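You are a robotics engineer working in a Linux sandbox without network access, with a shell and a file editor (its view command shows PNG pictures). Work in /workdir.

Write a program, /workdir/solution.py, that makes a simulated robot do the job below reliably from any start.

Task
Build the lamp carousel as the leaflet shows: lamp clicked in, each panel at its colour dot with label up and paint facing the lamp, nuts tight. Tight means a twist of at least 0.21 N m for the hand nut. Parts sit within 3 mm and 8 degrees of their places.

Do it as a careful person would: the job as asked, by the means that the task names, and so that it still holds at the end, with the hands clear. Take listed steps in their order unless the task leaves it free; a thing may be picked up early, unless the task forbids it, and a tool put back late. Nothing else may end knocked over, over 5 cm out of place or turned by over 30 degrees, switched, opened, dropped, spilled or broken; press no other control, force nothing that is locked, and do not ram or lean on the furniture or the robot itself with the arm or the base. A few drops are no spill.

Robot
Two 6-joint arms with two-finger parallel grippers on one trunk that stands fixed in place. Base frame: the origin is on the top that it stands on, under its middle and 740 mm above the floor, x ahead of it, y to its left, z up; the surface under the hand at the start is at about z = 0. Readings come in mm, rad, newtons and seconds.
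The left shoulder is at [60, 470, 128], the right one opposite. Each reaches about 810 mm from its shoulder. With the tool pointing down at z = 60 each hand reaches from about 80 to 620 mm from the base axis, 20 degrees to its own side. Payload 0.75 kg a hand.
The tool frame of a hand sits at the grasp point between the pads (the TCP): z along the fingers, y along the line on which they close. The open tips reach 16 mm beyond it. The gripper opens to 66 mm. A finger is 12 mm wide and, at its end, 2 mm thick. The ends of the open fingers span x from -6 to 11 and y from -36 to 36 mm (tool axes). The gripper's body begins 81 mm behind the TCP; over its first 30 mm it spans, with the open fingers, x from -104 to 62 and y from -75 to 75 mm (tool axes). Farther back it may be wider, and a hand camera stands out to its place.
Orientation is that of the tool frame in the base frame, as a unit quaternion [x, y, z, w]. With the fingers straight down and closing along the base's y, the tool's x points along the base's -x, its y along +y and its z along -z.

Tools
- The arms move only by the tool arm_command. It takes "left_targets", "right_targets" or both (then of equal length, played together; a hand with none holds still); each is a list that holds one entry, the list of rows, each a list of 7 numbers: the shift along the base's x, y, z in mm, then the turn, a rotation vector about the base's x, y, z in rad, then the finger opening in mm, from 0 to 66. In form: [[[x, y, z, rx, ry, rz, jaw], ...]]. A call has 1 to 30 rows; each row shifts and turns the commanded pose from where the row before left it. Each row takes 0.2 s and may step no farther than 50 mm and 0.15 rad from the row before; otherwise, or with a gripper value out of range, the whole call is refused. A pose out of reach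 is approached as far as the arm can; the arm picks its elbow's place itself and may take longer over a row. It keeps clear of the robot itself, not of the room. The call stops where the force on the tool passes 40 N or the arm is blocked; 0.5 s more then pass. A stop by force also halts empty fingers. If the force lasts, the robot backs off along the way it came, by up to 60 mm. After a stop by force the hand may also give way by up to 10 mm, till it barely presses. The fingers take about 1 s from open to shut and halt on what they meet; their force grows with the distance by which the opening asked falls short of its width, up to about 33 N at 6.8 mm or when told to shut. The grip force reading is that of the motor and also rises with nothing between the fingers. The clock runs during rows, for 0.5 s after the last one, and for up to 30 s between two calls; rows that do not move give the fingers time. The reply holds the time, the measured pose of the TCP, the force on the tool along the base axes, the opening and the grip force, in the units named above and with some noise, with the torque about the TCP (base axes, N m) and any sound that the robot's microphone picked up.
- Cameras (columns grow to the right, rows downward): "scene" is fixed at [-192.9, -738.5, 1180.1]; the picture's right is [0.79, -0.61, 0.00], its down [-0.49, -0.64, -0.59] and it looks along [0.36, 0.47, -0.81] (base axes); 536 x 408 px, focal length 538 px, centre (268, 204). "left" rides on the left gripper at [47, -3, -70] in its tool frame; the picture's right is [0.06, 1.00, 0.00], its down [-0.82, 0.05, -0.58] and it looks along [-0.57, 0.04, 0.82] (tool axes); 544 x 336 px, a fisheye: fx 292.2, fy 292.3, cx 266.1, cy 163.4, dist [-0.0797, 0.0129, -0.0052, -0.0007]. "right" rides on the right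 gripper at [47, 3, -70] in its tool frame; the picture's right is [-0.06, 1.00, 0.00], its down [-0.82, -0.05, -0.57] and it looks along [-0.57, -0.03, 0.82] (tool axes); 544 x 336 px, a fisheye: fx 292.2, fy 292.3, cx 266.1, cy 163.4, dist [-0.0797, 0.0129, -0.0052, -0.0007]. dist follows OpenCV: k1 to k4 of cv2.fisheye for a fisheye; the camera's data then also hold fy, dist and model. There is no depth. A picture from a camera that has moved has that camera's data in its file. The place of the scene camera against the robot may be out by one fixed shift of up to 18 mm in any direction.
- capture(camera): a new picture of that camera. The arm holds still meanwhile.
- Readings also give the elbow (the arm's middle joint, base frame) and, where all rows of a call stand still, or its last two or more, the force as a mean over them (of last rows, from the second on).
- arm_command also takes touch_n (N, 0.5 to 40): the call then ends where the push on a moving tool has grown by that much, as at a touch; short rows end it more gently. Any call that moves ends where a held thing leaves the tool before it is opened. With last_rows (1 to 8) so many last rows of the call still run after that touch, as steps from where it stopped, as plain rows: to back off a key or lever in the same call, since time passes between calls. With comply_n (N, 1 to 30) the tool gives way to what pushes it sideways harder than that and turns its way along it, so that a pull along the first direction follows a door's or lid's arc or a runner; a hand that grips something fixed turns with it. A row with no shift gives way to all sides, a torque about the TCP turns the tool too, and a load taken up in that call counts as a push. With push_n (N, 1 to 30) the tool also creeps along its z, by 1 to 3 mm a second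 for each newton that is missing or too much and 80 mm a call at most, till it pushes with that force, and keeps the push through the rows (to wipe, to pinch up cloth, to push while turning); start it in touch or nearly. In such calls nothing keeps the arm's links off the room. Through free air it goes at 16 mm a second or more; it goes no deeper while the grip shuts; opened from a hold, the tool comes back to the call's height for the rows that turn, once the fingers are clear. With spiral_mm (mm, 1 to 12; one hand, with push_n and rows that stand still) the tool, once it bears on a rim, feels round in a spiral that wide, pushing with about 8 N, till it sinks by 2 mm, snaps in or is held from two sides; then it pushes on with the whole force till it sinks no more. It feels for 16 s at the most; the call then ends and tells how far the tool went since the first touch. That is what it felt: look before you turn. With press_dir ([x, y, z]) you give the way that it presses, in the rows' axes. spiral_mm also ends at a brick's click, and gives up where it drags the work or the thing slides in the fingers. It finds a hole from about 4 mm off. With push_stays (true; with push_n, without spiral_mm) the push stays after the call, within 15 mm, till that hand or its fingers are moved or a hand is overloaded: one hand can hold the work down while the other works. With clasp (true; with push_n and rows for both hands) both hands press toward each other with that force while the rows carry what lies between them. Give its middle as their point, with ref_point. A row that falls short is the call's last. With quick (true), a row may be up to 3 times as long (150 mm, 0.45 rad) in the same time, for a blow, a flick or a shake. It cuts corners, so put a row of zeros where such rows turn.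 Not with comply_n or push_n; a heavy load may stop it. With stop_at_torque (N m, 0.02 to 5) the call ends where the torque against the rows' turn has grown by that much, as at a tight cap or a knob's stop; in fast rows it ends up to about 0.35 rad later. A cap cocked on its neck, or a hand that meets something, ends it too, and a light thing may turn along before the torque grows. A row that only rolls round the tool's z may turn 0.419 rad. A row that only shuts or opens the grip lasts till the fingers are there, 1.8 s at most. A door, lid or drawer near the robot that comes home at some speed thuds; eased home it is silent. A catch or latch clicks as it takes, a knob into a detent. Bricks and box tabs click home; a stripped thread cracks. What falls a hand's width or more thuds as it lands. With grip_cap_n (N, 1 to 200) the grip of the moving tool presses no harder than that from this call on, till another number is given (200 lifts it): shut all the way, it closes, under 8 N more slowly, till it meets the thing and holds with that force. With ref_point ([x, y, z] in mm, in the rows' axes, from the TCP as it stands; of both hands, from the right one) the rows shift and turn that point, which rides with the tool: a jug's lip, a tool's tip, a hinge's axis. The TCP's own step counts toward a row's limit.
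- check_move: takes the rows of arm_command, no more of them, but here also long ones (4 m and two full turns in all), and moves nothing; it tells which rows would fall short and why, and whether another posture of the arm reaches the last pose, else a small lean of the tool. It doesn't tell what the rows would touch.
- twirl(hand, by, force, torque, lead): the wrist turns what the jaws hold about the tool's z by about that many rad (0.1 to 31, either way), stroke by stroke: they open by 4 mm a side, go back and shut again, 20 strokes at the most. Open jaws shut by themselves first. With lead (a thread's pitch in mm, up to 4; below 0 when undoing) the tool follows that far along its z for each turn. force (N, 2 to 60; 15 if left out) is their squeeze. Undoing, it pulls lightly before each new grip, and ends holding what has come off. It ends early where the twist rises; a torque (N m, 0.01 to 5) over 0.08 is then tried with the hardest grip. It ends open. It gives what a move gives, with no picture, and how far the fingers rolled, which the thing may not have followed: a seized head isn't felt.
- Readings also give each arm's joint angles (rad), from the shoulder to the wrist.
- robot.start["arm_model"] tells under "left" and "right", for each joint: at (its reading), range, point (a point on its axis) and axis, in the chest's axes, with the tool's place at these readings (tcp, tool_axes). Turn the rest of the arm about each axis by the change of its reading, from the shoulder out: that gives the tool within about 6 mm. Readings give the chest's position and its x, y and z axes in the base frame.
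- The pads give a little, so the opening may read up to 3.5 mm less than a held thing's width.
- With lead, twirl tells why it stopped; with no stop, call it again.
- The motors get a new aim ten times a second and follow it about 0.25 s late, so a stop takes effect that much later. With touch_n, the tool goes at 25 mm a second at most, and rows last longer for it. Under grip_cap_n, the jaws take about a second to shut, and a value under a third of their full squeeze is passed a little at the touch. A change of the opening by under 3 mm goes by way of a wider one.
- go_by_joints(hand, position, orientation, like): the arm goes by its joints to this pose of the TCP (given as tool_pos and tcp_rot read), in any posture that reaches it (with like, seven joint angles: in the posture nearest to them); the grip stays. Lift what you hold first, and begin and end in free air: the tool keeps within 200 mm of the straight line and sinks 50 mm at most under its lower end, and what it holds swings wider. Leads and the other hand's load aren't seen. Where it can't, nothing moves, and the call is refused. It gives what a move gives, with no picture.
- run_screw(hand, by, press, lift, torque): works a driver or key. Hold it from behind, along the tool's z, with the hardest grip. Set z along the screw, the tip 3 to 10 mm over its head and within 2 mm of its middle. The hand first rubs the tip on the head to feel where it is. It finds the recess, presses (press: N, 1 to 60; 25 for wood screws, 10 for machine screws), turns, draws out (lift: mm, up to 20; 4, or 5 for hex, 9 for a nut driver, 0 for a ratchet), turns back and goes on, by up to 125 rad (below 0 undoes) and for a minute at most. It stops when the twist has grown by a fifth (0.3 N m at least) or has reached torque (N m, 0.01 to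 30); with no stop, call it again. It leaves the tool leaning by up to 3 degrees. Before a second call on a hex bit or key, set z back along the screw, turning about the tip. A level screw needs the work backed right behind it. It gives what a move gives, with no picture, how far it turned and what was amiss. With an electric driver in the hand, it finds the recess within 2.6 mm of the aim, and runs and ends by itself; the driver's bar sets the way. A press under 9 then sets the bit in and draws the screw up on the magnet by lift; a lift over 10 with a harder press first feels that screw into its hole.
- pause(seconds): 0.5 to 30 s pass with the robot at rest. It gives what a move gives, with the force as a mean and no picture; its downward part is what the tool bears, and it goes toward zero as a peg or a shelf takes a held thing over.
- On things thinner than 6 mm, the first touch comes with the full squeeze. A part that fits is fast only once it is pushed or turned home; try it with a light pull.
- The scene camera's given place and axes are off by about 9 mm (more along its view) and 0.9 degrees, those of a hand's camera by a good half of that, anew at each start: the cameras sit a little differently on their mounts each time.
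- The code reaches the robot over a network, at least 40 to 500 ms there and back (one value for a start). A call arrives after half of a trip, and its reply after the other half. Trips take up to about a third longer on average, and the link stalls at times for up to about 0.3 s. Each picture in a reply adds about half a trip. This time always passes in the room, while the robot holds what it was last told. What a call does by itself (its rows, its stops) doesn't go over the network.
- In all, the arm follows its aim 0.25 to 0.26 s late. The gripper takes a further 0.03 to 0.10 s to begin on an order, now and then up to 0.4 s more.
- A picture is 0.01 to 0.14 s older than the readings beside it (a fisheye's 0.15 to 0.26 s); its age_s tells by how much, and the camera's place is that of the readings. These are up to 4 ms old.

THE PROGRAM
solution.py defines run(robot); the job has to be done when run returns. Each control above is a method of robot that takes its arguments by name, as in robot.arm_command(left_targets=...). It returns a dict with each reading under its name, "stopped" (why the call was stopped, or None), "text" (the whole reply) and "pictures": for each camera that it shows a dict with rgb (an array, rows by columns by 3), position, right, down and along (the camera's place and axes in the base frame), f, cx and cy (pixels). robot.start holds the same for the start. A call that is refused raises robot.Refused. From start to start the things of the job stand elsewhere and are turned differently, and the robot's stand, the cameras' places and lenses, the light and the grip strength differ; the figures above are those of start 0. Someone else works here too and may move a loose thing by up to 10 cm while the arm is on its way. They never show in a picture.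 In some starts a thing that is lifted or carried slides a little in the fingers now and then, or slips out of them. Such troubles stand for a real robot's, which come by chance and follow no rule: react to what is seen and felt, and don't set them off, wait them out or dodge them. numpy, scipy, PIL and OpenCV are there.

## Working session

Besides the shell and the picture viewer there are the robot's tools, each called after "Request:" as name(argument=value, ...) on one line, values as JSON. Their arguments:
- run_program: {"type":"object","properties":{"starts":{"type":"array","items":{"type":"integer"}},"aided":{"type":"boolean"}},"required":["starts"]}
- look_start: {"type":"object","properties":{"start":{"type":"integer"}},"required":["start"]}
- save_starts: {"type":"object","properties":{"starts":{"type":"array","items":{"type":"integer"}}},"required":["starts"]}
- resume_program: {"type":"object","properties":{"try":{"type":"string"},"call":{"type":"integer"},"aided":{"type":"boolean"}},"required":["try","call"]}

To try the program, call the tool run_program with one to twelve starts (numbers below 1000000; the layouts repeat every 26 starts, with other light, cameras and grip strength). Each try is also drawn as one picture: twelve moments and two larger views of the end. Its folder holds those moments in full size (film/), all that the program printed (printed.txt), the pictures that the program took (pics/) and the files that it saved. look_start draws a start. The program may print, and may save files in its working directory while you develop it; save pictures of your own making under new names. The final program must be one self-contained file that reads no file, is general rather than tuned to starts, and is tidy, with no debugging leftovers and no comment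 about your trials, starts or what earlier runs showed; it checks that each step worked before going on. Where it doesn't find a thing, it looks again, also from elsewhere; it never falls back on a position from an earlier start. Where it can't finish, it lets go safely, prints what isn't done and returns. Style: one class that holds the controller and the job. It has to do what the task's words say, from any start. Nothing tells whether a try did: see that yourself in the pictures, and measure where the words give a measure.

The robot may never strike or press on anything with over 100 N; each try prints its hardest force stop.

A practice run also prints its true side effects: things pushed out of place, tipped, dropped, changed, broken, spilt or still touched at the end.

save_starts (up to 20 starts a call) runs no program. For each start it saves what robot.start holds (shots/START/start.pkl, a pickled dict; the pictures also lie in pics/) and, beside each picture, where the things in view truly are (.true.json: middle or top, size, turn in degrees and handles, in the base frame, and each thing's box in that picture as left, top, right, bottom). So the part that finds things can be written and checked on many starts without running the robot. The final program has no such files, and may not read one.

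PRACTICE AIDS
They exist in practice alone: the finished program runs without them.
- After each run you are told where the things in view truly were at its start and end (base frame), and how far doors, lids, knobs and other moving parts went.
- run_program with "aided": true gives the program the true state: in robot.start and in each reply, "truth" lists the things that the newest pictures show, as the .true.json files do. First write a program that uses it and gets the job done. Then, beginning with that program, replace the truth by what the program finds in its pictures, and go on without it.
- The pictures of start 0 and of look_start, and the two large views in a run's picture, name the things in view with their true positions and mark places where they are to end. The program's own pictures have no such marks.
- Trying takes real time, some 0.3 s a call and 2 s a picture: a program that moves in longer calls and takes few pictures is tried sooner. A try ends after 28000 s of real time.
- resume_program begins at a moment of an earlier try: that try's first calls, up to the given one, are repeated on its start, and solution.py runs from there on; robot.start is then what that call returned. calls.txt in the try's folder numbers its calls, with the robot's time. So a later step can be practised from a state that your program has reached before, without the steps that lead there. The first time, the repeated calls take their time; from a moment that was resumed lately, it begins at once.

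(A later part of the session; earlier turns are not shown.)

```bash
cd /workdir; cat src/c_parts.py src/d_core.py
```

```text
# ---------------------------------------------------------------- the parts
# A part's frame lies at the middle of its underside. The base's x points to the yellow dot, a panel's x out of its back.

PLATE, HUB_TOP, SOCKET_TOP, HOLDER_TOP, ROD_TOP = 16.0, 24.0, 30.0, 32.0, 153.0
SLOTS = {colour: spin(2, k * 60 * DEG) @ shift(78, 0, PLATE) for k, colour in enumerate(HUES)}
RODS = [spin(2, angle * DEG) @ shift(94, 0, 0) for angle in (30, 150, 270)]
DOT = np.array([18., 0, 0])
ALL_TURNS = spin(2, np.arange(24) * 15 * DEG)
SHEET = spin(1, 30 * DEG)
HOLDER = box((-5.45, 5.45), (-28.9, 28.9), (0, HOLDER_TOP - PLATE))
RACK_SLOTS = [shift(x, y, 8) for x, y in product((-38, 38), (62, 0, -62))]
RACK_PEGS = [shift(0, y, 6) for y in (78, 26, -26, -78)]
SOLIDS = {
    "base": [drum(107, 0, PLATE), drum(20, PLATE, HUB_TOP), drum(11.75, PLATE, SOCKET_TOP),
             *copies(SLOTS.values(), HOLDER), *copies(RODS, drum(4, PLATE, ROD_TOP))],
    "leaflet": [box((0, 190), (-212, 212), (0, 3)), *placed(SHEET, [box((-6, 12), (-216, 216), (0, 305))])],
    "panel rack": [box((-57, 57), (-91, 91), (0, 8)), *copies(RACK_SLOTS, HOLDER)],
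    "lamp rack": [box((-25, 25), (-102, 102), (0, 6)), *placed(RACK_PEGS[0], [drum(9, 0, 14)]), *copies(RACK_PEGS[1:], drum(4, 0, 30))],
    "ring stand": [box((-104, 104), (-8, 8), (0, 14)), box((-8, 8), (-104, 104), (0, 14))],
    "lamp": [drum(3, 0, 126), drum(7, 14, 110)],
    "narrow tube": [drum(15, 0, 114)],
    "wide tube": [drum(23.5, 0, 114)],
    "lid": [drum(20, 0, 7), drum(25, 7, 17)],
    "panel": [box((-1.5, 1.5), (-25, 25), (0, 120))],
    "spacer": [drum(7, 0, 122)],
    "ring": copies(spin(2, np.arange(12) * 30 * DEG), box((66, 102), (-20, 20), (0, 6))),
    "nut": [drum(8, 0, 8), drum(13, 8, 16)],
}


def base_edges(eye):
    out = [rim(107, PLATE, "not mat", 72), rim(11.75, SOCKET_TOP, "light", 24), rim(-4.1, SOCKET_TOP - 1, "light", 12),
           end_arc(eye, 19.9, HUB_TOP, 1, "dark", 30)]
    for slot in SLOTS.values():
        local = apply(inverse(slot), eye)
        holder = box_outline(local, HOLDER, "dark", 5)
        edges = [holder[holder[:, 2] > 4], rim(8.25, 0, "vivid", 16, DOT[:2])]
        for side in (-1, 1):
            if -side * local[0] > -0.3 * local[2] and abs(local[0]) < 0.9 * local[2]:
                edges.append(line((side * 2.6, -22, 13.9), (side * 2.6, 22, 13.9), side * X, "dark", 8))
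        out.append(moved(slot, np.vstack(edges)))
    return np.vstack(out)


def panel_rack_edges(eye):
    return box_outline(eye, SOLIDS["panel rack"][0], "dark", 5)


def lamp_rack_edges(eye):
    return box_outline(eye, SOLIDS["lamp rack"][0], "dark", 5)


def lamp_edges(eye):
    return np.vstack([flanks(eye, 2.9, 111, 124, "warm", 6), end_arc(eye, 2.3, 125.7, 1, "warm", 10),
                      flanks(eye, 3.8, 2, 13, "warm", 8), end_arc(eye, 2.8, 0, -1, "warm", 12),
                      flanks(eye, 5.6, 28, 92, ("not mat", "light"), 20),
                      drum_outline(eye, 6.8, 93.5, 109.3, EITHER, 14, 5), drum_outline(eye, 6.8, 14.7, 26.5, EITHER, 14, 5)])


def narrow_tube_edges(eye):
    return drum_outline(eye, 14.7, 0, 114, "glassy", 40, 26)


def wide_tube_edges(eye):
    return drum_outline(eye, 23.5, 0, 114, "warm", 48, 26)


def lid_edges(eye):
    return np.vstack([drum_outline(eye, 24.8, 7.3, 16.8, ("light", "dull"), 60, 3), end_arc(eye, 4.4, 16, -1, "dark", 16)])


def panel_edges(eye):
    edges = box_outline(eye, SOLIDS["panel"][0], EITHER, 4, creases=True)
    if eye[0] > -0.2 * length(eye - 60 * Z):
        return edges
    corners, paint = np.array([(-1.5, -25, 0), (-1.5, 25, 0), (-1.5, 25, 100), (-1.5, -25, 100)]), ("vivid", "dark")
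    return np.vstack([edges[edges[:, 2] > 102], *(line(corners[k - 1], corners[k], way, paint, count) for k, way, count in
                                                  zip(range(4), (-Y, -Z, Y, Z), (24, 12, 24, 12)))])


def spacer_edges(eye):
    return drum_outline(eye, 7, 0, 122, "blue", 24, 28)


def ring_edges(eye):
    inner = rim(-66, 6, "red", 60)
    inner[facing(inner, eye), 2] = 0
    return np.vstack([drum_outline(eye, 104, 0, 6, "red", 90, 0), inner, *(rim(-5, 5, "red", 14, rod[:2, 3]) for rod in RODS)])


def nut_edges(eye):
    star, out = spin(2, np.arange(16) * np.pi / 8)[:, :3, 0] * np.tile((14, 11.8), 8)[:, None], []
    for start, end in zip(star, np.roll(star, -1, 0)):
        outward = unit(np.cross(end - start, Z))
        up = -1 if (eye @ unit(start + end) > 13) == (eye[2] > 16) else 1
        out.append(line(start + (12 + 4 * up) * Z, end + (12 + 4 * up) * Z, outward + 0.3 * up * Z, "dark", 3, 0.2))
    return np.vstack(out + [rim(4.5, 16, "dark", 16)])


def finger_edges(opening):
    out = []
    for side in (-1, 1):
        back, front, far, side_low, side_high = np.array(
            [(-2, -0.08, 16), (7.8, -0.04, 16), (-20.6, 5.1, -35), (7.8, 1.9, 16), (18.9, 26.3, -40)]) * (1, side, 1) + side * opening / 2 * Y
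        out += [line(back, far, -X, "dark", 24), line(back, front, Z, "dark", 8, 0.2), line(side_low, side_high, (1, 0.3 * side, 0.3), "dark", 20)]
    return np.vstack(out)


EDGES = {"base": base_edges, "panel rack": panel_rack_edges, "lamp rack": lamp_rack_edges, "lamp": lamp_edges,
         "narrow tube": narrow_tube_edges, "wide tube": wide_tube_edges, "lid": lid_edges, "panel": panel_edges,
         "spacer": spacer_edges, "ring": ring_edges, "nut": nut_edges}


def circles(radii, heights, count=12):
    return np.vstack([rim(radius, height, "light", count)[:, :3] for radius, height in product(radii, heights)])


def lattice(xs, ys, zs):
    return np.array(list(product(xs, ys, zs)), float)


def fringe(x, y, z):
    """Points round a rectangle."""
    return np.vstack([lattice((-x, x), np.linspace(-y, y, 14), [z]), lattice(np.linspace(-x, x, int(14 * x / y)), (-y, y), [z])])


# By what a thing is first found: groups of points that show a tint, and the turns that have to be tried.
MARKS = {
    "base": ([("white", circles((35, 55, 100), [PLATE])), ("mat", circles([118], [0], 36)),
              ("black", np.vstack([apply(slot, lattice([0], (-22, -8, 8, 22), [12])) for slot in SLOTS.values()]))], (0, 60, 4)),
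    "leaflet": ([("white", apply(SHEET, np.vstack([lattice([0], np.linspace(-200, 200, 15), [12]), lattice([0], (-202, 202), range(30, 160, 20))]))),
                 ("mat", np.vstack([lattice([-10], np.linspace(-200, 200, 15), [0]), lattice(range(0, 70, 10), (-222, 222), [0])]))], (-40, 40, 2)),
    "panel rack": ([("black", fringe(51, 85, 8)), ("mat", fringe(67, 101, 0))], (0, 180, 3)),
    "lamp rack": ([("black", fringe(19, 96, 6)), ("mat", fringe(35, 112, 0)), ("blue", lattice([0], (-78, -26, 26, 78), (40, 70, 100)))], (0, 180, 3)),
    "ring": ([("red", circles((72, 98), [6], 18)), ("mat", circles([116], [0], 24))], (0, 1, 1)),
    "ring stand": ([(tint, np.vstack(apply(ALL_TURNS[::6], lattice((35, 45, 55), (-aside, aside), [12])))) for tint, aside in (("black", 5), ("mat", 16))], (0, 90, 3)),
    "narrow tube": ([("glassy", circles([9], (12, 40, 72, 104), 6)), ("mat", circles([24], [0]))], (0, 1, 1)),
    "wide tube": ([("amber", circles([16], (12, 40, 72, 104), 6)), ("mat", circles([33], [0]))], (0, 1, 1)),
    "lid": ([("white", circles((12, 20), [16])), ("mat", circles([36], [0]))], (0, 1, 1)),
    "nut": ([("black", circles([8], [12], 8)), ("mat", circles([23], [4]))], (0, 1, 1)),
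}
ROBOT_SOLIDS = [drum(55, 0, 60), drum(38, 0, 120), *placed(shift(0, 0, 100) @ spin(1, -18 * DEG), [drum(30, 0, 700)]),
                *(solid for place in SHOULDER.values() for solid in placed(shift(*place[:2], 0), [drum(112, 0, 22), drum(76, 0, 190)]))]


# ---------------------------------------------------------------- how the parts are held

PINCH, HOVER = np.array([2.0, 0, 10.0]), 45
SHIFTED = spread(5, 5, 0.02, 1e-4, 1e-4, 0.05)
LEANS = np.array([0, 8, 16, 24, 32, 40, 50, -10, -20, -30, -40]) * DEG


def grips(places, yaws=(0,), leans=LEANS):
    """Tool poses in a part's frame that pinch it at one of these places."""
    return np.array([place @ pointing(yaw, lean) @ pose(place=-PINCH) for place, yaw, lean in product(places, yaws, leans)])


def holding(width, gap, force, options, turns=ALL_TURNS):
    """How wide a part is in the fingers, the gap on each side before they shut, and the turns that leave it alike."""
    return Record(width=width, opening=min(66, width + 2 * gap), force=force, grips=options, turns=turns)


ACROSS = (90 * DEG, -90 * DEG)
HOLDS = {
    "lamp": holding(14, 10, 200, grips([shift(0, 0, 101)])),
    "narrow tube": holding(30, 10, 20, grips([shift(0, 0, 100)])),
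    "wide tube": holding(47, 10, 20, grips([shift(0, 0, 100)])),
    "lid": holding(50, 8, 20, grips([shift(0, 0, 12)])),
    "panel": holding(3, 10, 200, grips([shift(0, y, 108) for y in (0, -10, 10)], ACROSS), ALL_TURNS[:1]),
    "spacer": holding(14, 6, 200, grips([shift(0, 0, 112)])),
    "ring": holding(38, 10, 200, grips(ALL_TURNS @ shift(85, 0, 2), ACROSS, LEANS[[0, 2, 4, 8]]), ALL_TURNS[::8]),
    "nut": holding(26, 9, 200, grips([spin(2, np.pi / 8) @ shift(-1, 0, 11)], leans=np.array([0, 4, 8, 12, 16, 24, 32]) * DEG), ALL_TURNS[::3]),
}


# Where a part that has caught on its opening is tried next.
FEELERS = np.array([(0, 0), (0, 0), (0, 0), (0.8, 0), (-0.8, 0), (0, 0), (0, 1), (0, -1), (0, 0), (1.5, 1), (-1.5, -1), (1.5, -1), (-1.5, 1)])


def seat_on(parent, local, *gates, lean=np.inf):
    """A place for a part: the heights at which it has to pass an opening on its way down, and how far the tool may lean."""
    return Record(parent=parent, local=local, gates=gates, lean=lean)


# ---------------------------------------------------------------- the table

CELL = 4.0
TABLE = (250, -70), (370, 560)
ROOM_WALLS = [box((640, 1000), (-900, 900), (0, 200))]
UNSEEN_WALLS = ROOM_WALLS + [box((-150, 640), (-640, 430), (0, 156)), box((470, 640), (-340, 220), (0, 275))]
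# Where a hand looks over the table from, round after round: x, y to its own side, turn towards the middle and lean.
OVERLOOKS = (((230, 430, 90, -10), (120, 300, 20, -5), (300, 180, 70, 0), (330, 260, 150, -10)),
             ((400, 400, 40, -5), (60, 230, 80, 0), (180, 130, 10, -5), (260, 420, -40, -10)),
             ((330, 330, 0, -15), (40, 260, 0, 10), (380, 260, 110, -15), (200, 250, 120, -10)))

STANDS_ALONE = ("narrow tube", "wide tube", "lid", "nut")
STEPS = ["lamp", "narrow tube", "wide tube", "lid", "blue panel", "yellow panel", "red panel", "orange panel", "green panel",
         "purple panel", *["spacer"] * 3, "ring", *["nut"] * 3]


class Builder:
    """Keeps track of the arms and the parts, moves the arms, and does the job."""

    def __init__(self, robot):
        self.robot, self.rng = robot, np.random.default_rng(0)
        self.cov, self.things, self.arms = np.zeros((0, 0)), [], {}
        self.walls, self.base, self.stand, self.clicked, self.to_do = UNSEEN_WALLS, None, None, False, list(STEPS)
        for side in SHOULDER:
            tool = self.tool_reading(robot.start, side)
            joints = solve_joints(side, tool)[0]
            arm = self.arms[side] = Record(
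                kind="hand", name=side, index=self.new_states(ARM_SIGMA), errors=np.zeros(24), joints=joints, command=tool,
                in_step=False, lag=np.zeros(6), opening=robot.start[side + "_width"], jaw=66.0, held=None, mat=MAT,
                mount=inverse(tool) @ self.camera_reading(robot.start["pictures"][side]))
            arm.camera = Record(kind="camera", parent=arm, local=arm.mount, index=self.new_states(MOUNT_SIGMA))
        self.left, self.right = self.arms.values()

    # ------------------------------------------------------------ what is believed

    def new_states(self, sigma):
        count = len(self.cov)
        self.cov = np.pad(self.cov, (0, len(sigma)))
        self.cov[count:, count:] = np.diag(np.square(sigma))
        return slice(count, len(self.cov))

    def add(self, kind, local, sigma, parent=None, name=None):
        thing = Record(kind=kind, name=name or kind, parent=parent, local=local, index=self.new_states(sigma))
        self.things.append(thing)
        return thing

    def assume(self, thing, parent, local, sigma):
        """Forgets what was known of a thing's pose and gives it a new one."""
        thing.parent, thing.local = parent, local
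        self.cov[thing.index] = self.cov[:, thing.index] = 0
        self.loosen(thing, spread(*sigma))

    def loosen(self, thing, doubt):
        self.cov[thing.index, thing.index] += doubt

    def attach(self, thing, parent):
        """Lets a thing ride with another one from now on."""
        frame, slopes = self.frame(thing), self.relative_slopes(thing, parent)
        thing.parent, thing.local = parent, inverse(self.frame(parent)) @ frame
        self.cov[thing.index] = slopes @ self.cov
        self.cov[:, thing.index] = self.cov @ slopes.T

    def frame(self, thing):
        if thing is None:
            return np.eye(4)
        if thing.kind == "hand":
            return chain(thing.name, thing.joints, thing.errors)[-1]
        return self.frame(thing.parent) @ thing.local

    def relative(self, thing, other):
        return inverse(self.frame(other)) @ self.frame(thing)

    def slopes(self, thing):
        """How each error in the filter twists a thing, in the robot's base frame."""
        if thing is None:
            return np.zeros((6, len(self.cov)))
        if thing.kind == "hand":
            frames, out = chain(thing.name, thing.joints, thing.errors), self.slopes(None)
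            out[:, thing.index] = np.hstack([adjoint(frames[0]), joint_twists(frames), adjoint(frames[2])[:, :3],
                                             adjoint(frames[3])[:, :3], adjoint(frames[7])])
            return out
        out = self.slopes(thing.parent)
        out[:, thing.index] += adjoint(self.frame(thing))
        return out

    def relative_slopes(self, thing, other):
        return adjoint(inverse(self.frame(thing))) @ (self.slopes(thing) - self.slopes(other))

    def doubt(self, thing, other):
        """The covariance of a thing's pose against another's, in the thing's axes."""
        slopes = self.relative_slopes(thing, other)
        out = slopes @ self.cov @ slopes.T
        return (out + out.T) / 2 + np.diag(np.repeat([0.1, 0.001], 3) ** 2)

    def correct(self, thing, other, twist, news):
        """Takes in a finding, with information news, that has moved a thing by this twist against another."""
        prior, goal = self.doubt(thing, other), self.relative(thing, other) @ from_twist(twist)
        gain = np.linalg.solve(prior, self.relative_slopes(thing, other) @ self.cov).T
        for share in (1, 0.7):
            change = gain @ to_twist(inverse(self.relative(thing, other)) @ goal) * share
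            for arm in self.arms.values():
                arm.errors = arm.errors + change[arm.index]
            for each in self.things + [self.left.camera, self.right.camera]:
                each.local = each.local @ from_twist(change[each.index])
< truncated lines 291-332 >
...0.6)
        shot.free &= ~self.finger_mask(shot, arm.opening)
        if arm.opening > 60:
            arm.window = Record(lens=picture, free=shot.free)
        return shot

    def finger_mask(self, shot, opening):
        mask, back = np.zeros(shot.free.shape, np.uint8), inverse(shot.arm.camera.local)
        for side in (-1, 1):
            corners = np.array([(-28, 7.2, -55), (-11.3, 2.5, -9.5), (-2, 0, 16), (7.8, 0, 16), (7.8, 1.9, 16), (13.4, 14.1, -12), (17.5, 23.3, -33)])
            outline = project(shot.lens, apply(back, (corners + opening / 2 * Y) * (1, side, 1)))
            border = shot.lens["cx"] + side * 400
            cv2.fillPoly(mask, [np.round(np.vstack([outline, (border, outline[-1, 1] - 28), (border, 500)])).astype(np.int32)], 1)
        return cv2.dilate(mask, np.ones((9, 9), np.uint8)) > 0

    def visible_edges(self, thing, camera, others):
        """The edges of a thing that a camera at this pose would have in its line of sight."""
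        frame = self.frame(thing)
        eye = apply(inverse(frame), camera[:3, 3])
        edges = EDGES[thing.kind](eye)
        own = hidden(eye, edges[:, :3], SOLIDS[thing.kind], -2.2)
        return edges[~(own | hidden(camera[:3, 3], apply(frame, edges[:, :3]), others, 0.8))]

    def match(self, shot, thing, slack=0):
        """The best match of a thing's edges in a picture, or None if too little of it is in view."""
        camera = shot.arm.camera
        frame, prior = self.relative(thing, camera), self.doubt(thing, camera) + slack
        if thing.kind == "hand":
            edges = finger_edges(thing.opening)
        else:
            edges = self.visible_edges(thing, self.frame(camera), self.solids((thing, shot.arm), cameras=True))
        edges = edges[in_view(shot, project(shot.lens, apply(frame, edges[:, :3])))]
        if len(edges) < 12:
            return None
        tries = [fine_match(shot, edges, frame, prior, twist, (3, 2, 2)) for twist in rough_matches(shot, edges, frame, prior, self.rng)]
        best = max(tries, key=lambda found: found.score)
        best.edges = edges
        return best

    def see(self, shot, thing, least=0.5, slack=None):
        """Corrects the filter by a thing in a picture, allowing for the slack if it fits much better so.

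        Tells whether it was found, or None if too little of it is in view.
        """
        found = self.match(shot, thing)
        if found is None:
            return None
        if slack is not None and (found.share < 0.7 or found.surprise > 14):
            wider = self.match(shot, thing, slack)
            if wider.share > least + 0.05 and wider.surprise < 16 and wider.score > found.score + 7:
                self.loosen(thing, slack)
                found = wider
        if found.share < least or found.surprise > 30:
            return False if len(found.edges) > 25 else None
        self.correct(thing, shot.arm.camera, found.twist, found.news)
        return True

    # ------------------------------------------------------------ moving

    @staticmethod
    def tool_reading(reply, side):
        return pose(Rotation.from_quat(reply[side + "_tcp_rot"]).as_matrix(), reply[side + "_tool_pos"])

    def read(self, reply):
        self.reply = reply
        self.clicked |= any(sound in str(reply.get("heard")) for sound in ("snap", "click"))
        for arm in self.arms.values():
            arm.opening = reply[arm.name + "_width"]
            self.set_joints(arm, solve_joints(arm.name, self.tool_reading(reply, arm.name))[0])

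    def set_joints(self, arm, joints):
        """The farther an arm has moved, the less is known of its remaining error."""
        travel, arm.joints = length((joints - arm.joints) * (1.5, 1.5, 1, 1, 1, 0.4)), joints
        if travel > 0.004:
            keep, drift = np.exp(-0.02 - travel / 0.6), slice(arm.index.start + DRIFT.start, arm.index.stop)
            arm.errors[DRIFT] *= keep
            self.cov[drift] *= keep
            self.cov[:, drift] *= keep
            self.cov[drift, drift] += np.diag(ARM_SIGMA[DRIFT] ** 2) * (1 - keep ** 2)

    def send(self, arm, commands, free=True, **options):
        """Commands a hand through these poses. In free air the outcome teaches how the joints lag."""
        rows = []
        for command in commands:
            last = rows[-1] if rows else arm.command
            twist = to_twist(inverse(last) @ command)
            count = 1 + int(max(length(twist[:3]) / 48, length(twist[3:]) / 0.145))
            rows += [last @ from_twist(twist * (k + 1) / count) for k in range(count)]
        for first in range(0, len(rows), 30):
            path = np.concatenate([[arm.command], rows[first:first + 30]])
            turns = Rotation.from_matrix(path[1:, :3, :3] @ np.swapaxes(path[:-1, :3, :3], 1, 2)).as_rotvec().round(7)
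            steps = np.c_[np.diff(path[:, :3, 3], axis=0), turns, np.full(len(turns), arm.jaw)]
            before, arm.command = arm.joints, path[-1]
            self.read(self.robot.arm_command(**{arm.name + "_targets": [steps.tolist()]}, **options))
            if self.reply["stopped"] or any("out of reach" in key for key in self.reply):
                self.lose_command(arm)
                raise RuntimeError(f"the {arm.name} arm stopped: {self.reply['stopped'] or 'out of reach'}")
            self.learn_lag(arm, before, solve_joints(arm.name, path)[0], turns.any(), free)

    def learn_lag(self, arm, joints, aims, turned, free):
        """Each joint trails its aim by its sag and its friction; what that doesn't explain is kept for the next short move."""
        sag, friction = trailing(arm.name, aims)
        arm.lag = arm.lag * (0 if turned else 0.83)
        for rest, width in zip(aims[1:] - sag[1:] - arm.lag, friction[1:]):
            joints = np.clip(joints, rest - width, rest + width)
        arm.lag += 0.6 * free * (joints - arm.joints)

    def lose_command(self, arm):
        """After a stop the robot's command is the pose that it measured then, which is only roughly known."""
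        arm.command, arm.in_step = chain(arm.name, arm.joints + 0.5 * trailing(arm.name, arm.joints)[0])[-1], False

    def regain_command(self, arm):
        """Gives the robot its command as a whole pose, so that it is known again. The hand has to be in free air."""
        try:
            self.read(self.robot.go_by_joints(hand=arm.name, position=arm.command[:3, 3].tolist(),
                                              orientation=Rotation.from_matrix(arm.command[:3, :3]).as_quat().tolist()))
        except self.robot.Refused:
            return
        arm.in_step = not self.reply["stopped"]

    def slide(self, arm, way, point=(0, 0, 0), pace=12.0, free=True):
        """Shifts a point of the tool frame along a straight line."""
        count = max(2, int(np.ceil(length(way) / pace)))
        self.trace(arm, np.outer(np.arange(1, count + 1) / count, way), point, free)

    def trace(self, arm, offsets, point, free):
        """Leads a point of the tool frame through these offsets, without turning, making up for the joints' friction."""
        command, joints, commands = arm.command, arm.joints, []
        for target in apply(self.frame(arm), point) + offsets:
            frames = chain(arm.name, joints, arm.errors)
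            place, twists = apply(frames[-1], point), joint_twists(frames)
            effect = twists[:3] + np.cross(twists[3:].T, place).T
            step, (sag, friction) = target - place, trailing(arm.name, joints)
            for _ in range(2):
                command = pose(place=step) @ command
                aims = solve_joints(arm.name, pose(place=np.vstack([np.zeros(3), 0.01 * np.eye(3)])) @ command)[0]
                rest, slope = aims[0] - sag - 0.83 * arm.lag - joints, (aims[1:] - aims[0]).T / 0.01
                step = np.zeros(3)
                for _ in range(60):
                    lead = rest + slope @ step
                    change = lead - np.clip(lead, -friction, friction)
                    miss = target - place - effect @ change
                    if miss @ miss < 0.1 ** 2:
                        break
                    step = np.clip(step + 0.7 * miss, -20, 20)
            command, joints = pose(place=step) @ command, joints + change
            commands.append(command)
        self.send(arm, commands + [command], free)

    def push(self, arm, way, pace=3.0):
        """Shifts only the command, so that the arm presses with about a newton for each mm that it can't follow."""
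        count = max(1, int(np.ceil(length(way) / pace)))
        self.send(arm, [pose(place=way * (k + 1) / count) @ arm.command for k in range(count)], free=False)

    def settle(self, arm, goal, point=(0, 0, 0), within=0.5, tries=5):
        """Brings a point of the tool frame to a place. The height counts less."""
        for _ in range(tries):
            miss = goal - apply(self.frame(arm), point)
            if length(miss * (1, 1, 0.3)) < within:
                break
            self.slide(arm, miss, point)

    def set_jaw(self, arm, jaw, force=200):
        arm.jaw = float(np.clip(jaw, 0, 66))
        self.send(arm, [arm.command], free=False, grip_cap_n=force)

    def joints_for(self, arm, tools):
        """The joint readings at which the hand truly has these poses, and how far from its limits the arm is then."""
        guess = tools
        for _ in range(3):
            joints = solve_joints(arm.name, guess)[0]
            guess = tools @ inverse(chain(arm.name, joints, arm.errors)[-1]) @ chain(arm.name, joints)[-1]
        joints, stretch = solve_joints(arm.name, guess)
        return joints, np.minimum(stretch - 4, 100 * np.minimum(joints - JOINT_LOW, JOINT_HIGH - joints).min(-1))

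    def room(self, arm, joints, solids, opening=None, load=None):
        """The least gap between a hand, with its forearm and the balls that it carries, and the solids."""
        opening = arm.opening if opening is None else opening
        own = np.vstack([finger_balls(opening), balls(hand_solids(opening))] + ([] if load is None else [load]))
        frames = chain(arm.name, joints, arm.errors)
        centres = np.concatenate([apply(frames[7], own[:, :3]), apply(frames[3], np.outer((150, 200, 250, 300), Z))], -2)
        return clearance(centres, np.r_[own[:, 3], [45] * 4], solids)

    def travel(self, arm, tool, optional=False):
        """Takes a hand to a pose through free air, around whatever is in the way. Tells whether there was a way."""
        if not arm.in_step and self.room(arm, arm.joints, self.solids((arm, arm.held))) > 15:
            self.regain_command(arm)
        goal, margin = self.joints_for(arm, tool)
        path = self.route(arm, arm.joints, goal) if margin > -3 else None
        if path is None:
            if optional:
                return False
            raise RuntimeError(f"the {arm.name} arm has no free way")
        steps = []
        for a, b in zip(path, path[1:]):
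            fine = np.linspace(a, b, 60)
            tools = chain(arm.name, fine)[-1]
            turns = Rotation.from_matrix(tools[1:, :3, :3] @ np.swapaxes(tools[:-1, :3, :3], 1, 2)).magnitude()
            effort = np.r_[0, np.cumsum(np.maximum(length(np.diff(tools[:, :3, 3], axis=0)) / 30, turns / 0.1))] + np.arange(60) * 1e-6
            count = int(effort[-1]) + 3
            done = np.cumsum(np.minimum(1, (np.minimum(np.arange(count), np.arange(count)[::-1]) + 1) / 2.5))
            leg = np.interp(done / done[-1] * effort[-1], effort, np.linspace(0, 1, 60))[:, None] * (b - a) + a
            sag, friction = trailing(arm.name, leg)
            steps.append(leg + sag + friction * np.clip((b - a) / 0.004, -1, 1))
        self.send(arm, chain(arm.name, np.vstack(steps + [steps[-1][-1:]]))[-1])
        return True

    def route(self, arm, start, goal):
        """A short chain of free straight legs in joint space, found on a map of random postures."""
        solids = self.solids((arm, arm.held))
        load = balls(placed(arm.held.local, SOLIDS[arm.held.kind])) if arm.held else None
        ends, weights = np.array([start, goal]), np.array([550, 500, 400, 250, 250, 90])
        end_tools, end_room = chain(arm.name, ends, arm.errors)[-1], self.room(arm, ends, solids, load=load)

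        def clear(joints, margin):
            tools = chain(arm.name, joints, arm.errors)[-1]
            away = length((tools[:, None, :3, 3] - end_tools[:, :3, 3]) * (1, 1, 0.25))
            need = np.minimum(margin, (end_room - 1.5 + margin / 130 * away).min(1))
            return (self.room(arm, joints, solids, load=load) > need) & (tools[:, 2, 2] < -0.3)

        def leg_is_clear(a, b, margin):
            joints = np.linspace(a, b, int(length((a - b) * weights) / 9) + 3)
            return clear(joints[2::6], margin).all() and clear(joints, margin).all()

        lifts = [shift(0, 0, up) @ tool @ shift(0, 0, -back) for tool in chain(arm.name, ends)[-1]
                 for up, back in ((30, 0), (70, 0), (120, 0), (170, 0), (0, 40), (0, 90))]
        for margin, count in ((22, 60), (22, 200), (12, 300), (6, 400)):
            if leg_is_clear(start, goal, margin):
                return ends
            share = np.clip(self.rng.uniform(-0.7, 1.7, (count, 1)), 0, 1)
            size = self.rng.uniform(0.15, 1, (count, 1)) ** 2
            tools = chain(arm.name, start + share * (goal - start))[-1]
            inward = unit((SHOULDER[arm.name] - tools[:, :3, 3]) * (1, 1, 0))
            offsets = size * (self.rng.normal(size=(count, 3)) * 70 + 190 * Z + inward * self.rng.uniform(-40, 200, (count, 1)))
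            nodes = solve_joints(arm.name, pose(place=offsets) @ tools)[0]
            nodes = np.clip(nodes + size * self.rng.normal(size=(count, 6)) * (0, 0, 0, 0.2, 0.25, 0.3), JOINT_LOW, JOINT_HIGH)
            nodes[:, 2] = np.maximum(nodes[:, 2], 0.55)
            nodes = np.vstack([nodes, np.clip(solve_joints(arm.name, np.array(lifts))[0], JOINT_LOW, JOINT_HIGH)])
            nodes = np.vstack([ends, nodes[clear(nodes, margin + 3)]])
            costs, tested = (length((nodes[:, None] - nodes) * weights) + 25) ** 1.25, set()
            costs[0, 1] = costs[1, 0] = 0
            for _ in range(count // 3):
                before, path = dijkstra(costs, indices=1, return_predecessors=True)[1], [0]
                while path[-1] != 1 and before[0] >= 0:
                    path.append(before[path[-1]])
                for a, b in zip(path, path[1:]):
                    if (a, b) not in tested and not leg_is_clear(nodes[a], nodes[b], margin):
                        costs[a, b] = costs[b, a] = 0
                        break
                    tested.add((a, b))
                else:
                    for k in range(len(path) - 2, 0, -1):
                        if leg_is_clear(nodes[path[k - 1]], nodes[path[k + 1]], margin):
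                            del path[k]
                    if len(path) > 1:
                        return nodes[path]
        return None
```

```bash
cd /workdir; sed -n 85,140p src/d_core.py; cat src/e_hands.py
```

```text
        for share in (1, 0.7):
            change = gain @ to_twist(inverse(self.relative(thing, other)) @ goal) * share
            for arm in self.arms.values():
                arm.errors = arm.errors + change[arm.index]
            for each in self.things + [self.left.camera, self.right.camera]:
                each.local = each.local @ from_twist(change[each.index])
            if length(twist[3:]) < 0.01:
                break
        self.cov -= gain @ (prior - np.linalg.inv(np.linalg.inv(prior) + news)) @ gain.T
        self.cov = (self.cov + self.cov.T) / 2

    def constrain(self, thing, other, twist, slopes, sigma):
        """Takes in that these measures of a thing's twist against another should come out as those of the twist given."""
        weighted = np.atleast_2d(slopes) / np.reshape(sigma, (-1, 1))
        news = weighted.T @ weighted
        self.correct(thing, other, np.linalg.solve(np.linalg.inv(self.doubt(thing, other)) + news, news @ twist), news)

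    def solids(self, skip=(), cameras=False):
        """Everything that takes up room, in the base frame; for cameras, everything that hides something."""
        out = [] if cameras else ROBOT_SOLIDS + self.walls
        for thing in self.things:
            if not any(thing is each for each in skip):
                out += placed(self.frame(thing), SOLIDS[thing.kind])
        for arm in self.arms.values():
            if not any(arm is each for each in skip):
                frames = chain(arm.name, arm.joints, arm.errors)
                out += placed(frames[7], hand_solids(arm.opening) + finger_solids(arm.opening)) + placed(frames[3], [drum(48, -40, 340)])
        return out

    # ------------------------------------------------------------ seeing

    @staticmethod
    def camera_reading(picture):
        axes = np.array([picture["right"], picture["down"], picture["along"]]).T
        return pose(Rotation.from_matrix(axes).as_matrix(), picture["position"])

    def snap(self, arm):
        """A picture from a hand's camera, with the fingers masked."""
        picture = self.robot.capture(camera=arm.name)["pictures"][arm.name]
        arm.joints = solve_joints(arm.name, self.camera_reading(picture) @ inverse(arm.mount))[0]
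        return self.prepare(arm, picture)

    def prepare(self, arm, picture):
        arm.mat = mat_colour(picture["rgb"], arm.mat)
        shot = develop(picture, arm.mat)
        shot.arm, shot.joints = arm, [each.joints for each in self.arms.values()]
        if arm.held is None and arm.opening > 15:
            self.see(shot, arm, 0.6)
        shot.free &= ~self.finger_mask(shot, arm.opening)
        if arm.opening > 60:
            arm.window = Record(lens=picture, free=shot.free)
        return shot

    def finger_mask(self, shot, opening):
        mask, back = np.zeros(shot.free.shape, np.uint8), inverse(shot.arm.camera.local)
        for side in (-1, 1):

    # ------------------------------------------------------------ choosing grips and views

    def other(self, arm):
        return self.right if arm is self.left else self.left

    def merit(self, arm, tools, rise, opening, solids):
        """How comfortable each tool pose is, also when raised or drawn back; below zero it is of no use."""
        flat = tools.reshape(-1, 4, 4)
        joints, margin = self.joints_for(arm, np.array([flat, shift(0, 0, rise) @ flat, flat @ shift(0, 0, -35)]))
        margin, out = margin.min(0), np.full(len(flat), -1.0)
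        good = np.flatnonzero((margin > 0) & (flat[:, 2, 2] < -0.4))
        if len(good):
            room = self.room(arm, joints[0, good], solids, opening)
            out[good] = np.where(room < 1.5, -1, np.minimum(margin[good] / 30, 1) ** 0.5 * np.clip(room / 12, 0, 1) ** 0.7
                                 * (1 - 0.03 * joints[0, good, 5] ** 2) * (1 - 0.1 * joints[0, good, 3] ** 2))
        return out.reshape(tools.shape[:-2])

    def station_merit(self, arm, thing, frame, rise, options):
        """The merit of each grip, for each turn of a part that sits at this pose."""
        hold = HOLDS[thing.kind]
        solids = self.solids((thing, self.left, self.right))
        return self.merit(arm, frame @ hold.turns[:, None] @ options, rise + 8, min(hold.opening, hold.width + 10), solids)

    def plan(self, thing, seat, stops=(), least=0.25):
        """The next move that brings a part to a seat, by way of one of the stops if need be: merit, arm, grip and seat."""
        hold = HOLDS[thing.kind]
        lean = np.arccos(np.clip(-hold.grips[:, 2, 2], -1, 1))
        upright = np.cos(lean) ** 2 * np.where(hold.grips[:, 2, 0] > 0.01, 0.9, 1)

        def merits(place):
            return [self.station_merit(arm, thing, self.frame(place.parent) @ place.local, place.gates[0], hold.grips)
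                    * np.exp(-(lean / place.lean) ** 2) for arm in self.arms.values()]

        def hop(start, end, place):
            moves = []
            for arm, here, there in zip(self.arms.values(), start, end):
                merit = np.maximum(here.max(0), 0) * np.maximum(there.max(0), 0) * upright
                best = merit.argmax()
                moves.append(Record(merit=merit[best], arm=arm, grip=hold.turns[here[:, best].argmax()] @ hold.grips[best], seat=place))
            return max(moves, key=lambda move: move.merit)

        start, end = merits(seat_on(None, self.frame(thing), thing.seat.gates[0] + 10)), merits(seat)
        moves = [hop(start, end, seat)]
        for stop in stops if moves[0].merit < least else ():
            middle = merits(stop)
            moves.append(hop(start, middle, stop))
            moves[-1].merit = 0.6 * min(moves[-1].merit, hop(middle, end, seat).merit)
        return max(moves, key=lambda move: move.merit)

    def expected_news(self, arm, thing, camera, solids):
        """What a picture from this camera pose would tell about a thing."""
        edges, frame = self.visible_edges(thing, camera, solids), inverse(camera) @ self.frame(thing)
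        edges = edges[in_view(arm.window, project(arm.window.lens, apply(frame, edges[:, :3])))]
        if len(edges) < 15:
            return np.zeros((6, 6))
        _, normals, slope = edge_geometry(arm.window, edges, frame)
        return edge_news(slope, normals, np.full(len(edges), 0.5), np.zeros(len(edges)))[0]

    def viewpoints(self, arm, point, solids, near=140, far=280):
        """Tool poses in free air from which the camera has a point in view, the nearest first."""
        yaw, lean, off, aside, distance = self.rng.uniform((-np.pi, -0.2, 0.25, -0.2, near), (np.pi, 1.1, 0.65, 0.2, far), (500, 5)).T
        target = arm.camera.local[:3, 3] + distance[:, None] * unit(np.c_[-np.sin(off), aside, np.cos(off)])
        tools = pose(place=point) @ pointing(yaw, lean) @ pose(place=-target)
        joints, margin = self.joints_for(arm, tools)
        good = np.flatnonzero((margin > 8) & (abs(joints[:, 5]) < 2.2) & (abs(joints[:, 3]) < 1.6))
        good = good[self.room(arm, joints[good], solids, 66) > 24] if len(good) else good
        return tools[good[np.argsort(distance[good])]]

    def watch(self, arm, thing, anchor, room_for=()):
        """Takes a hand to where its camera tells most about the foot of a thing against another one."""
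        frame, prior = self.frame(thing), self.doubt(thing, anchor) + np.diag(np.repeat([1, 0.01], 3) ** 2)
        tools = self.viewpoints(arm, frame[:3, 3], self.solids((arm,)) + list(room_for))
        tools = tools[np.unique((np.linspace(0, 1, 24, endpoint=False) ** 1.5 * len(tools)).astype(int))[:len(tools)]]
        hiding = [self.solids((arm, each), cameras=True) for each in (thing, anchor)]
        carry, costs = adjoint(self.relative(anchor, thing)), []
        for tool in tools:
            own, frames = (self.expected_news(arm, each, tool @ arm.camera.local, solids) for each, solids in zip((thing, anchor), hiding))
            vague = np.diag(np.repeat([3, 0.02], 3) ** -2.0)
            noise = np.linalg.inv(own + 1e-4 * vague) + carry @ np.linalg.inv(frames + vague) @ carry.T
            left = prior - prior @ np.linalg.solve(prior + noise, prior)
            costs.append(np.diag(left) @ (1, 1, 0.3, 900, 900, 900 * (len(HOLDS[thing.kind].turns) < 24)))
        for tool in tools[np.argsort(costs)[:4]]:
            if self.travel(arm, tool, optional=True):
                return True
        return False

    def park(self, arm):
        """Takes a hand back towards its own shoulder, high above the work."""
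        side = np.sign(SHOULDER[arm.name][1])
        tool = shift(250, side * 370, 290) @ pointing(-side * 0.5, 0)
        if length(self.frame(arm)[:3, 3] - tool[:3, 3]) > 20:
            self.travel(arm, tool)

    # ------------------------------------------------------------ taking and putting

    def servo(self, arm, goal, point, look, near, turn_within):
        """Moves and looks until a hand is near the pose that goal() gives, best of all at one point of its tool frame."""
        for step in range(5):
            tool = goal()
            miss = length((apply(tool, point) - apply(self.frame(arm), point)) * (1, 1, 0.4))
            if miss > 20 or step < 3 and length(to_twist(inverse(self.frame(arm)) @ tool)[3:]) > turn_within:
                self.travel(arm, tool)
            elif step and miss < near:
                return
            self.settle(arm, apply(tool, point), point, near / 2, 2)
            look()

    def take(self, arm, thing, grip):
        hold = HOLDS[thing.kind]

        def look():
            shot = self.snap(arm)
            seen = [self.see(shot, each, 0.45, SHIFTED if each.parent is None else None) for each in (thing.parent, thing) if each]
            if not any(seen) or seen[0] is False:
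                raise RuntimeError(f"the {thing.name} isn't where it was")

        self.set_jaw(arm, hold.opening)
        self.servo(arm, lambda: self.frame(thing) @ grip @ shift(0, 0, -HOVER), PINCH, look, 8, 1.5 * DEG)
        for back, within in ((22, 3), (7, 2), (0, 0.8)):
            self.settle(arm, apply(self.frame(thing) @ grip, PINCH - back * Z), PINCH, within, 4)
        self.set_jaw(arm, 0, hold.force)
        if not self.feels(arm, thing):
            raise RuntimeError(f"the fingers missed the {thing.name}")
        self.grasped(arm, thing)
        self.settle(arm, apply(self.frame(arm), PINCH) + (thing.seat.gates[0] + 12) * Z, PINCH, 2, 2)
        self.check_load(arm, self.snap(arm))

    @staticmethod
    def feels(arm, thing):
        width = HOLDS[thing.kind].width
        return max(width - 5, 0.8) < arm.opening < width + 3

    def grasped(self, arm, thing):
        """The fingers have centred a part between them, and turned it to lie along their pads."""
        arm.held = thing
        self.attach(thing, arm)
        pinch, across = apply(inverse(thing.local), PINCH), thing.local[1, :3]
        middle = pinch * (0, thing.kind == "panel", 1) + 85 * unit(pinch * (1, 1, 0)) * (thing.kind == "ring")
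        self.loosen(thing, self.play(arm, 0.6, 1.5, 0.012, 0.03))
        axes = [Z] + [np.cross(Z, unit(middle * (1, 1, 0)) if thing.kind == "ring" else X)] * (thing.kind in ("panel", "ring"))
        slopes = np.array([np.r_[across, np.cross(middle, across)]] + [np.r_[0, 0, 0, np.cross(axis, across)] for axis in axes])
        miss = np.array([apply(thing.local, middle)[1]] + [axis @ across for axis in axes])
        self.constrain(thing, arm, np.linalg.lstsq(slopes, -miss, rcond=None)[0], slopes, [0.3] + [0.012] * len(axes))

    @staticmethod
    def play(arm, along, across, pitch, roll):
        """Doubt about a held part: shifts along and across the pads, and turns within them and against them."""
        about = adjoint(inverse(arm.held.local) @ pose(place=PINCH))
        return about @ spread(along, across, along, roll, pitch, roll) @ about.T

    def check_load(self, arm, shot):
        """Finds the part that a hand holds in a picture; it may have slid."""
        self.loosen(arm.held, self.play(arm, 0.15, 0.1, 0.002, 0.001))
        return self.see(shot, arm.held, 0.45, self.play(arm, 3, 0.7, 0.05, 0.01))

    def look_over(self, arm, seat, lookers):
        """Finds a held part and what it is to go on in new pictures."""
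        for looker in lookers:
            shot = self.snap(looker)
            if seat.parent is not None and self.see(shot, seat.parent, 0.45, SHIFTED) is False:
                raise RuntimeError(f"the {seat.parent.name} isn't where it was")
            self.check_load(arm, shot)

    def put(self, arm, seat):
        """Lets the part in a hand down into a seat while the other hand watches. Returns its pose there."""
        thing, helper = arm.held, self.other(arm)
        merit = self.station_merit(arm, thing, self.frame(seat.parent) @ seat.local, seat.gates[0], inverse(thing.local)[None])
        local = seat.local @ HOLDS[thing.kind].turns[merit.argmax()]

        def goal(height):
            return self.frame(seat.parent) @ shift(0, 0, height) @ local @ inverse(thing.local)

        def aim(gate, views):
            for view in range(views):
                if view == 0 or np.linalg.eigvalsh(self.doubt(thing, seat.parent)[:2, :2])[-1] > 0.5 ** 2:
                    self.watch(helper, thing, seat.parent, placed(goal(0), hand_solids(arm.opening)))
                    self.look_over(arm, seat, [helper])
            self.servo(arm, lambda: goal(gate + 5), thing.local[:3, 3], lambda: self.look_over(arm, seat, (arm, helper)), 2.5, DEG)

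        self.travel(arm, goal(seat.gates[0] + 13))
        self.look_over(arm, seat, [arm])
        if seat.parent is None:
            self.lower(arm, local, seat, 12, 0)
            return local
        for gate, end in zip(seat.gates, [height + 8 for height in seat.gates[1:]] + [0]):
            for attempt, feeler in enumerate(FEELERS):
                aim(gate, 2 if attempt == 0 else int(attempt % 3 == 2))
                aimed = local @ shift(*feeler, 0)
                self.settle(arm, apply(self.frame(seat.parent) @ aimed, (gate + 3) * Z), thing.local[:3, 3], 0.45)
                if self.lower(arm, aimed, seat, gate, end) and (end or self.is_down(arm, aimed, seat)):
                    break
                self.loosen(thing, self.play(arm, 0.7, 0.2, 0.01, 0.003))
                self.slide(arm, (gate + 6 - self.height_over(thing, seat)) * Z, thing.local[:3, 3], free=False)
            else:
                raise RuntimeError(f"the {thing.name} doesn't go in")
        return local

    def height_over(self, thing, seat):
        return (inverse(seat.local) @ self.relative(thing, seat.parent))[2, 3]

    def lower(self, arm, local, seat, gate, end):
        """Lets a part down past a gate, in steps so short that it only leans where it catches. Tells whether it got down."""
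        thing = arm.held
        for height in [level for level in (gate - 3, gate - 8, gate - 17, gate - 45, gate - 85) if level > end + 2] + [end]:
            lever = 0.7 * (gate - height) * Z
            point = apply(thing.local, lever)
            for _ in range(2):
                self.slide(arm, apply(self.frame(seat.parent) @ local, lever + height * Z) - apply(self.frame(arm), point), point, 6, False)
                self.note("lower", height, to_twist(inverse(local) @ self.relative(thing, seat.parent)) * np.repeat([1, 1 / DEG], 3), self.reply[arm.name + "_contact_force"])
                if self.height_over(thing, seat) < height + (5 if height == gate - 3 else 3):
                    break
            else:
                return False
        return True

    def is_down(self, arm, local, seat):
        """Looks whether a part has truly gone down, and not just slid up in the fingers, and helps it on."""
        for _ in range(3):
            self.loosen(arm.held, self.play(arm, 0.7, 0.2, 0.005, 0.003))
            self.look_over(arm, seat, (arm, self.other(arm)))
            self.note("down?", to_twist(inverse(local) @ self.relative(arm.held, seat.parent)) * np.repeat([1, 1 / DEG], 3))
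            if self.height_over(arm.held, seat) < 3:
                return True
            if not self.lower(arm, local, seat, 0, 0):
                break
        return False

    def release(self, arm, seat, local):
        thing = arm.held
        self.set_jaw(arm, min(HOLDS[thing.kind].opening, HOLDS[thing.kind].width + 10))
        arm.held, thing.seat = None, seat
        self.assume(thing, seat.parent, local, (0.6, 0.6, 0.6, 0.01, 0.02, 0.015) if seat.parent else (2, 2, 0.02, 1e-4, 1e-4, 0.03))
        self.slide(arm, -35 * self.frame(arm)[:3, 2], PINCH)
```

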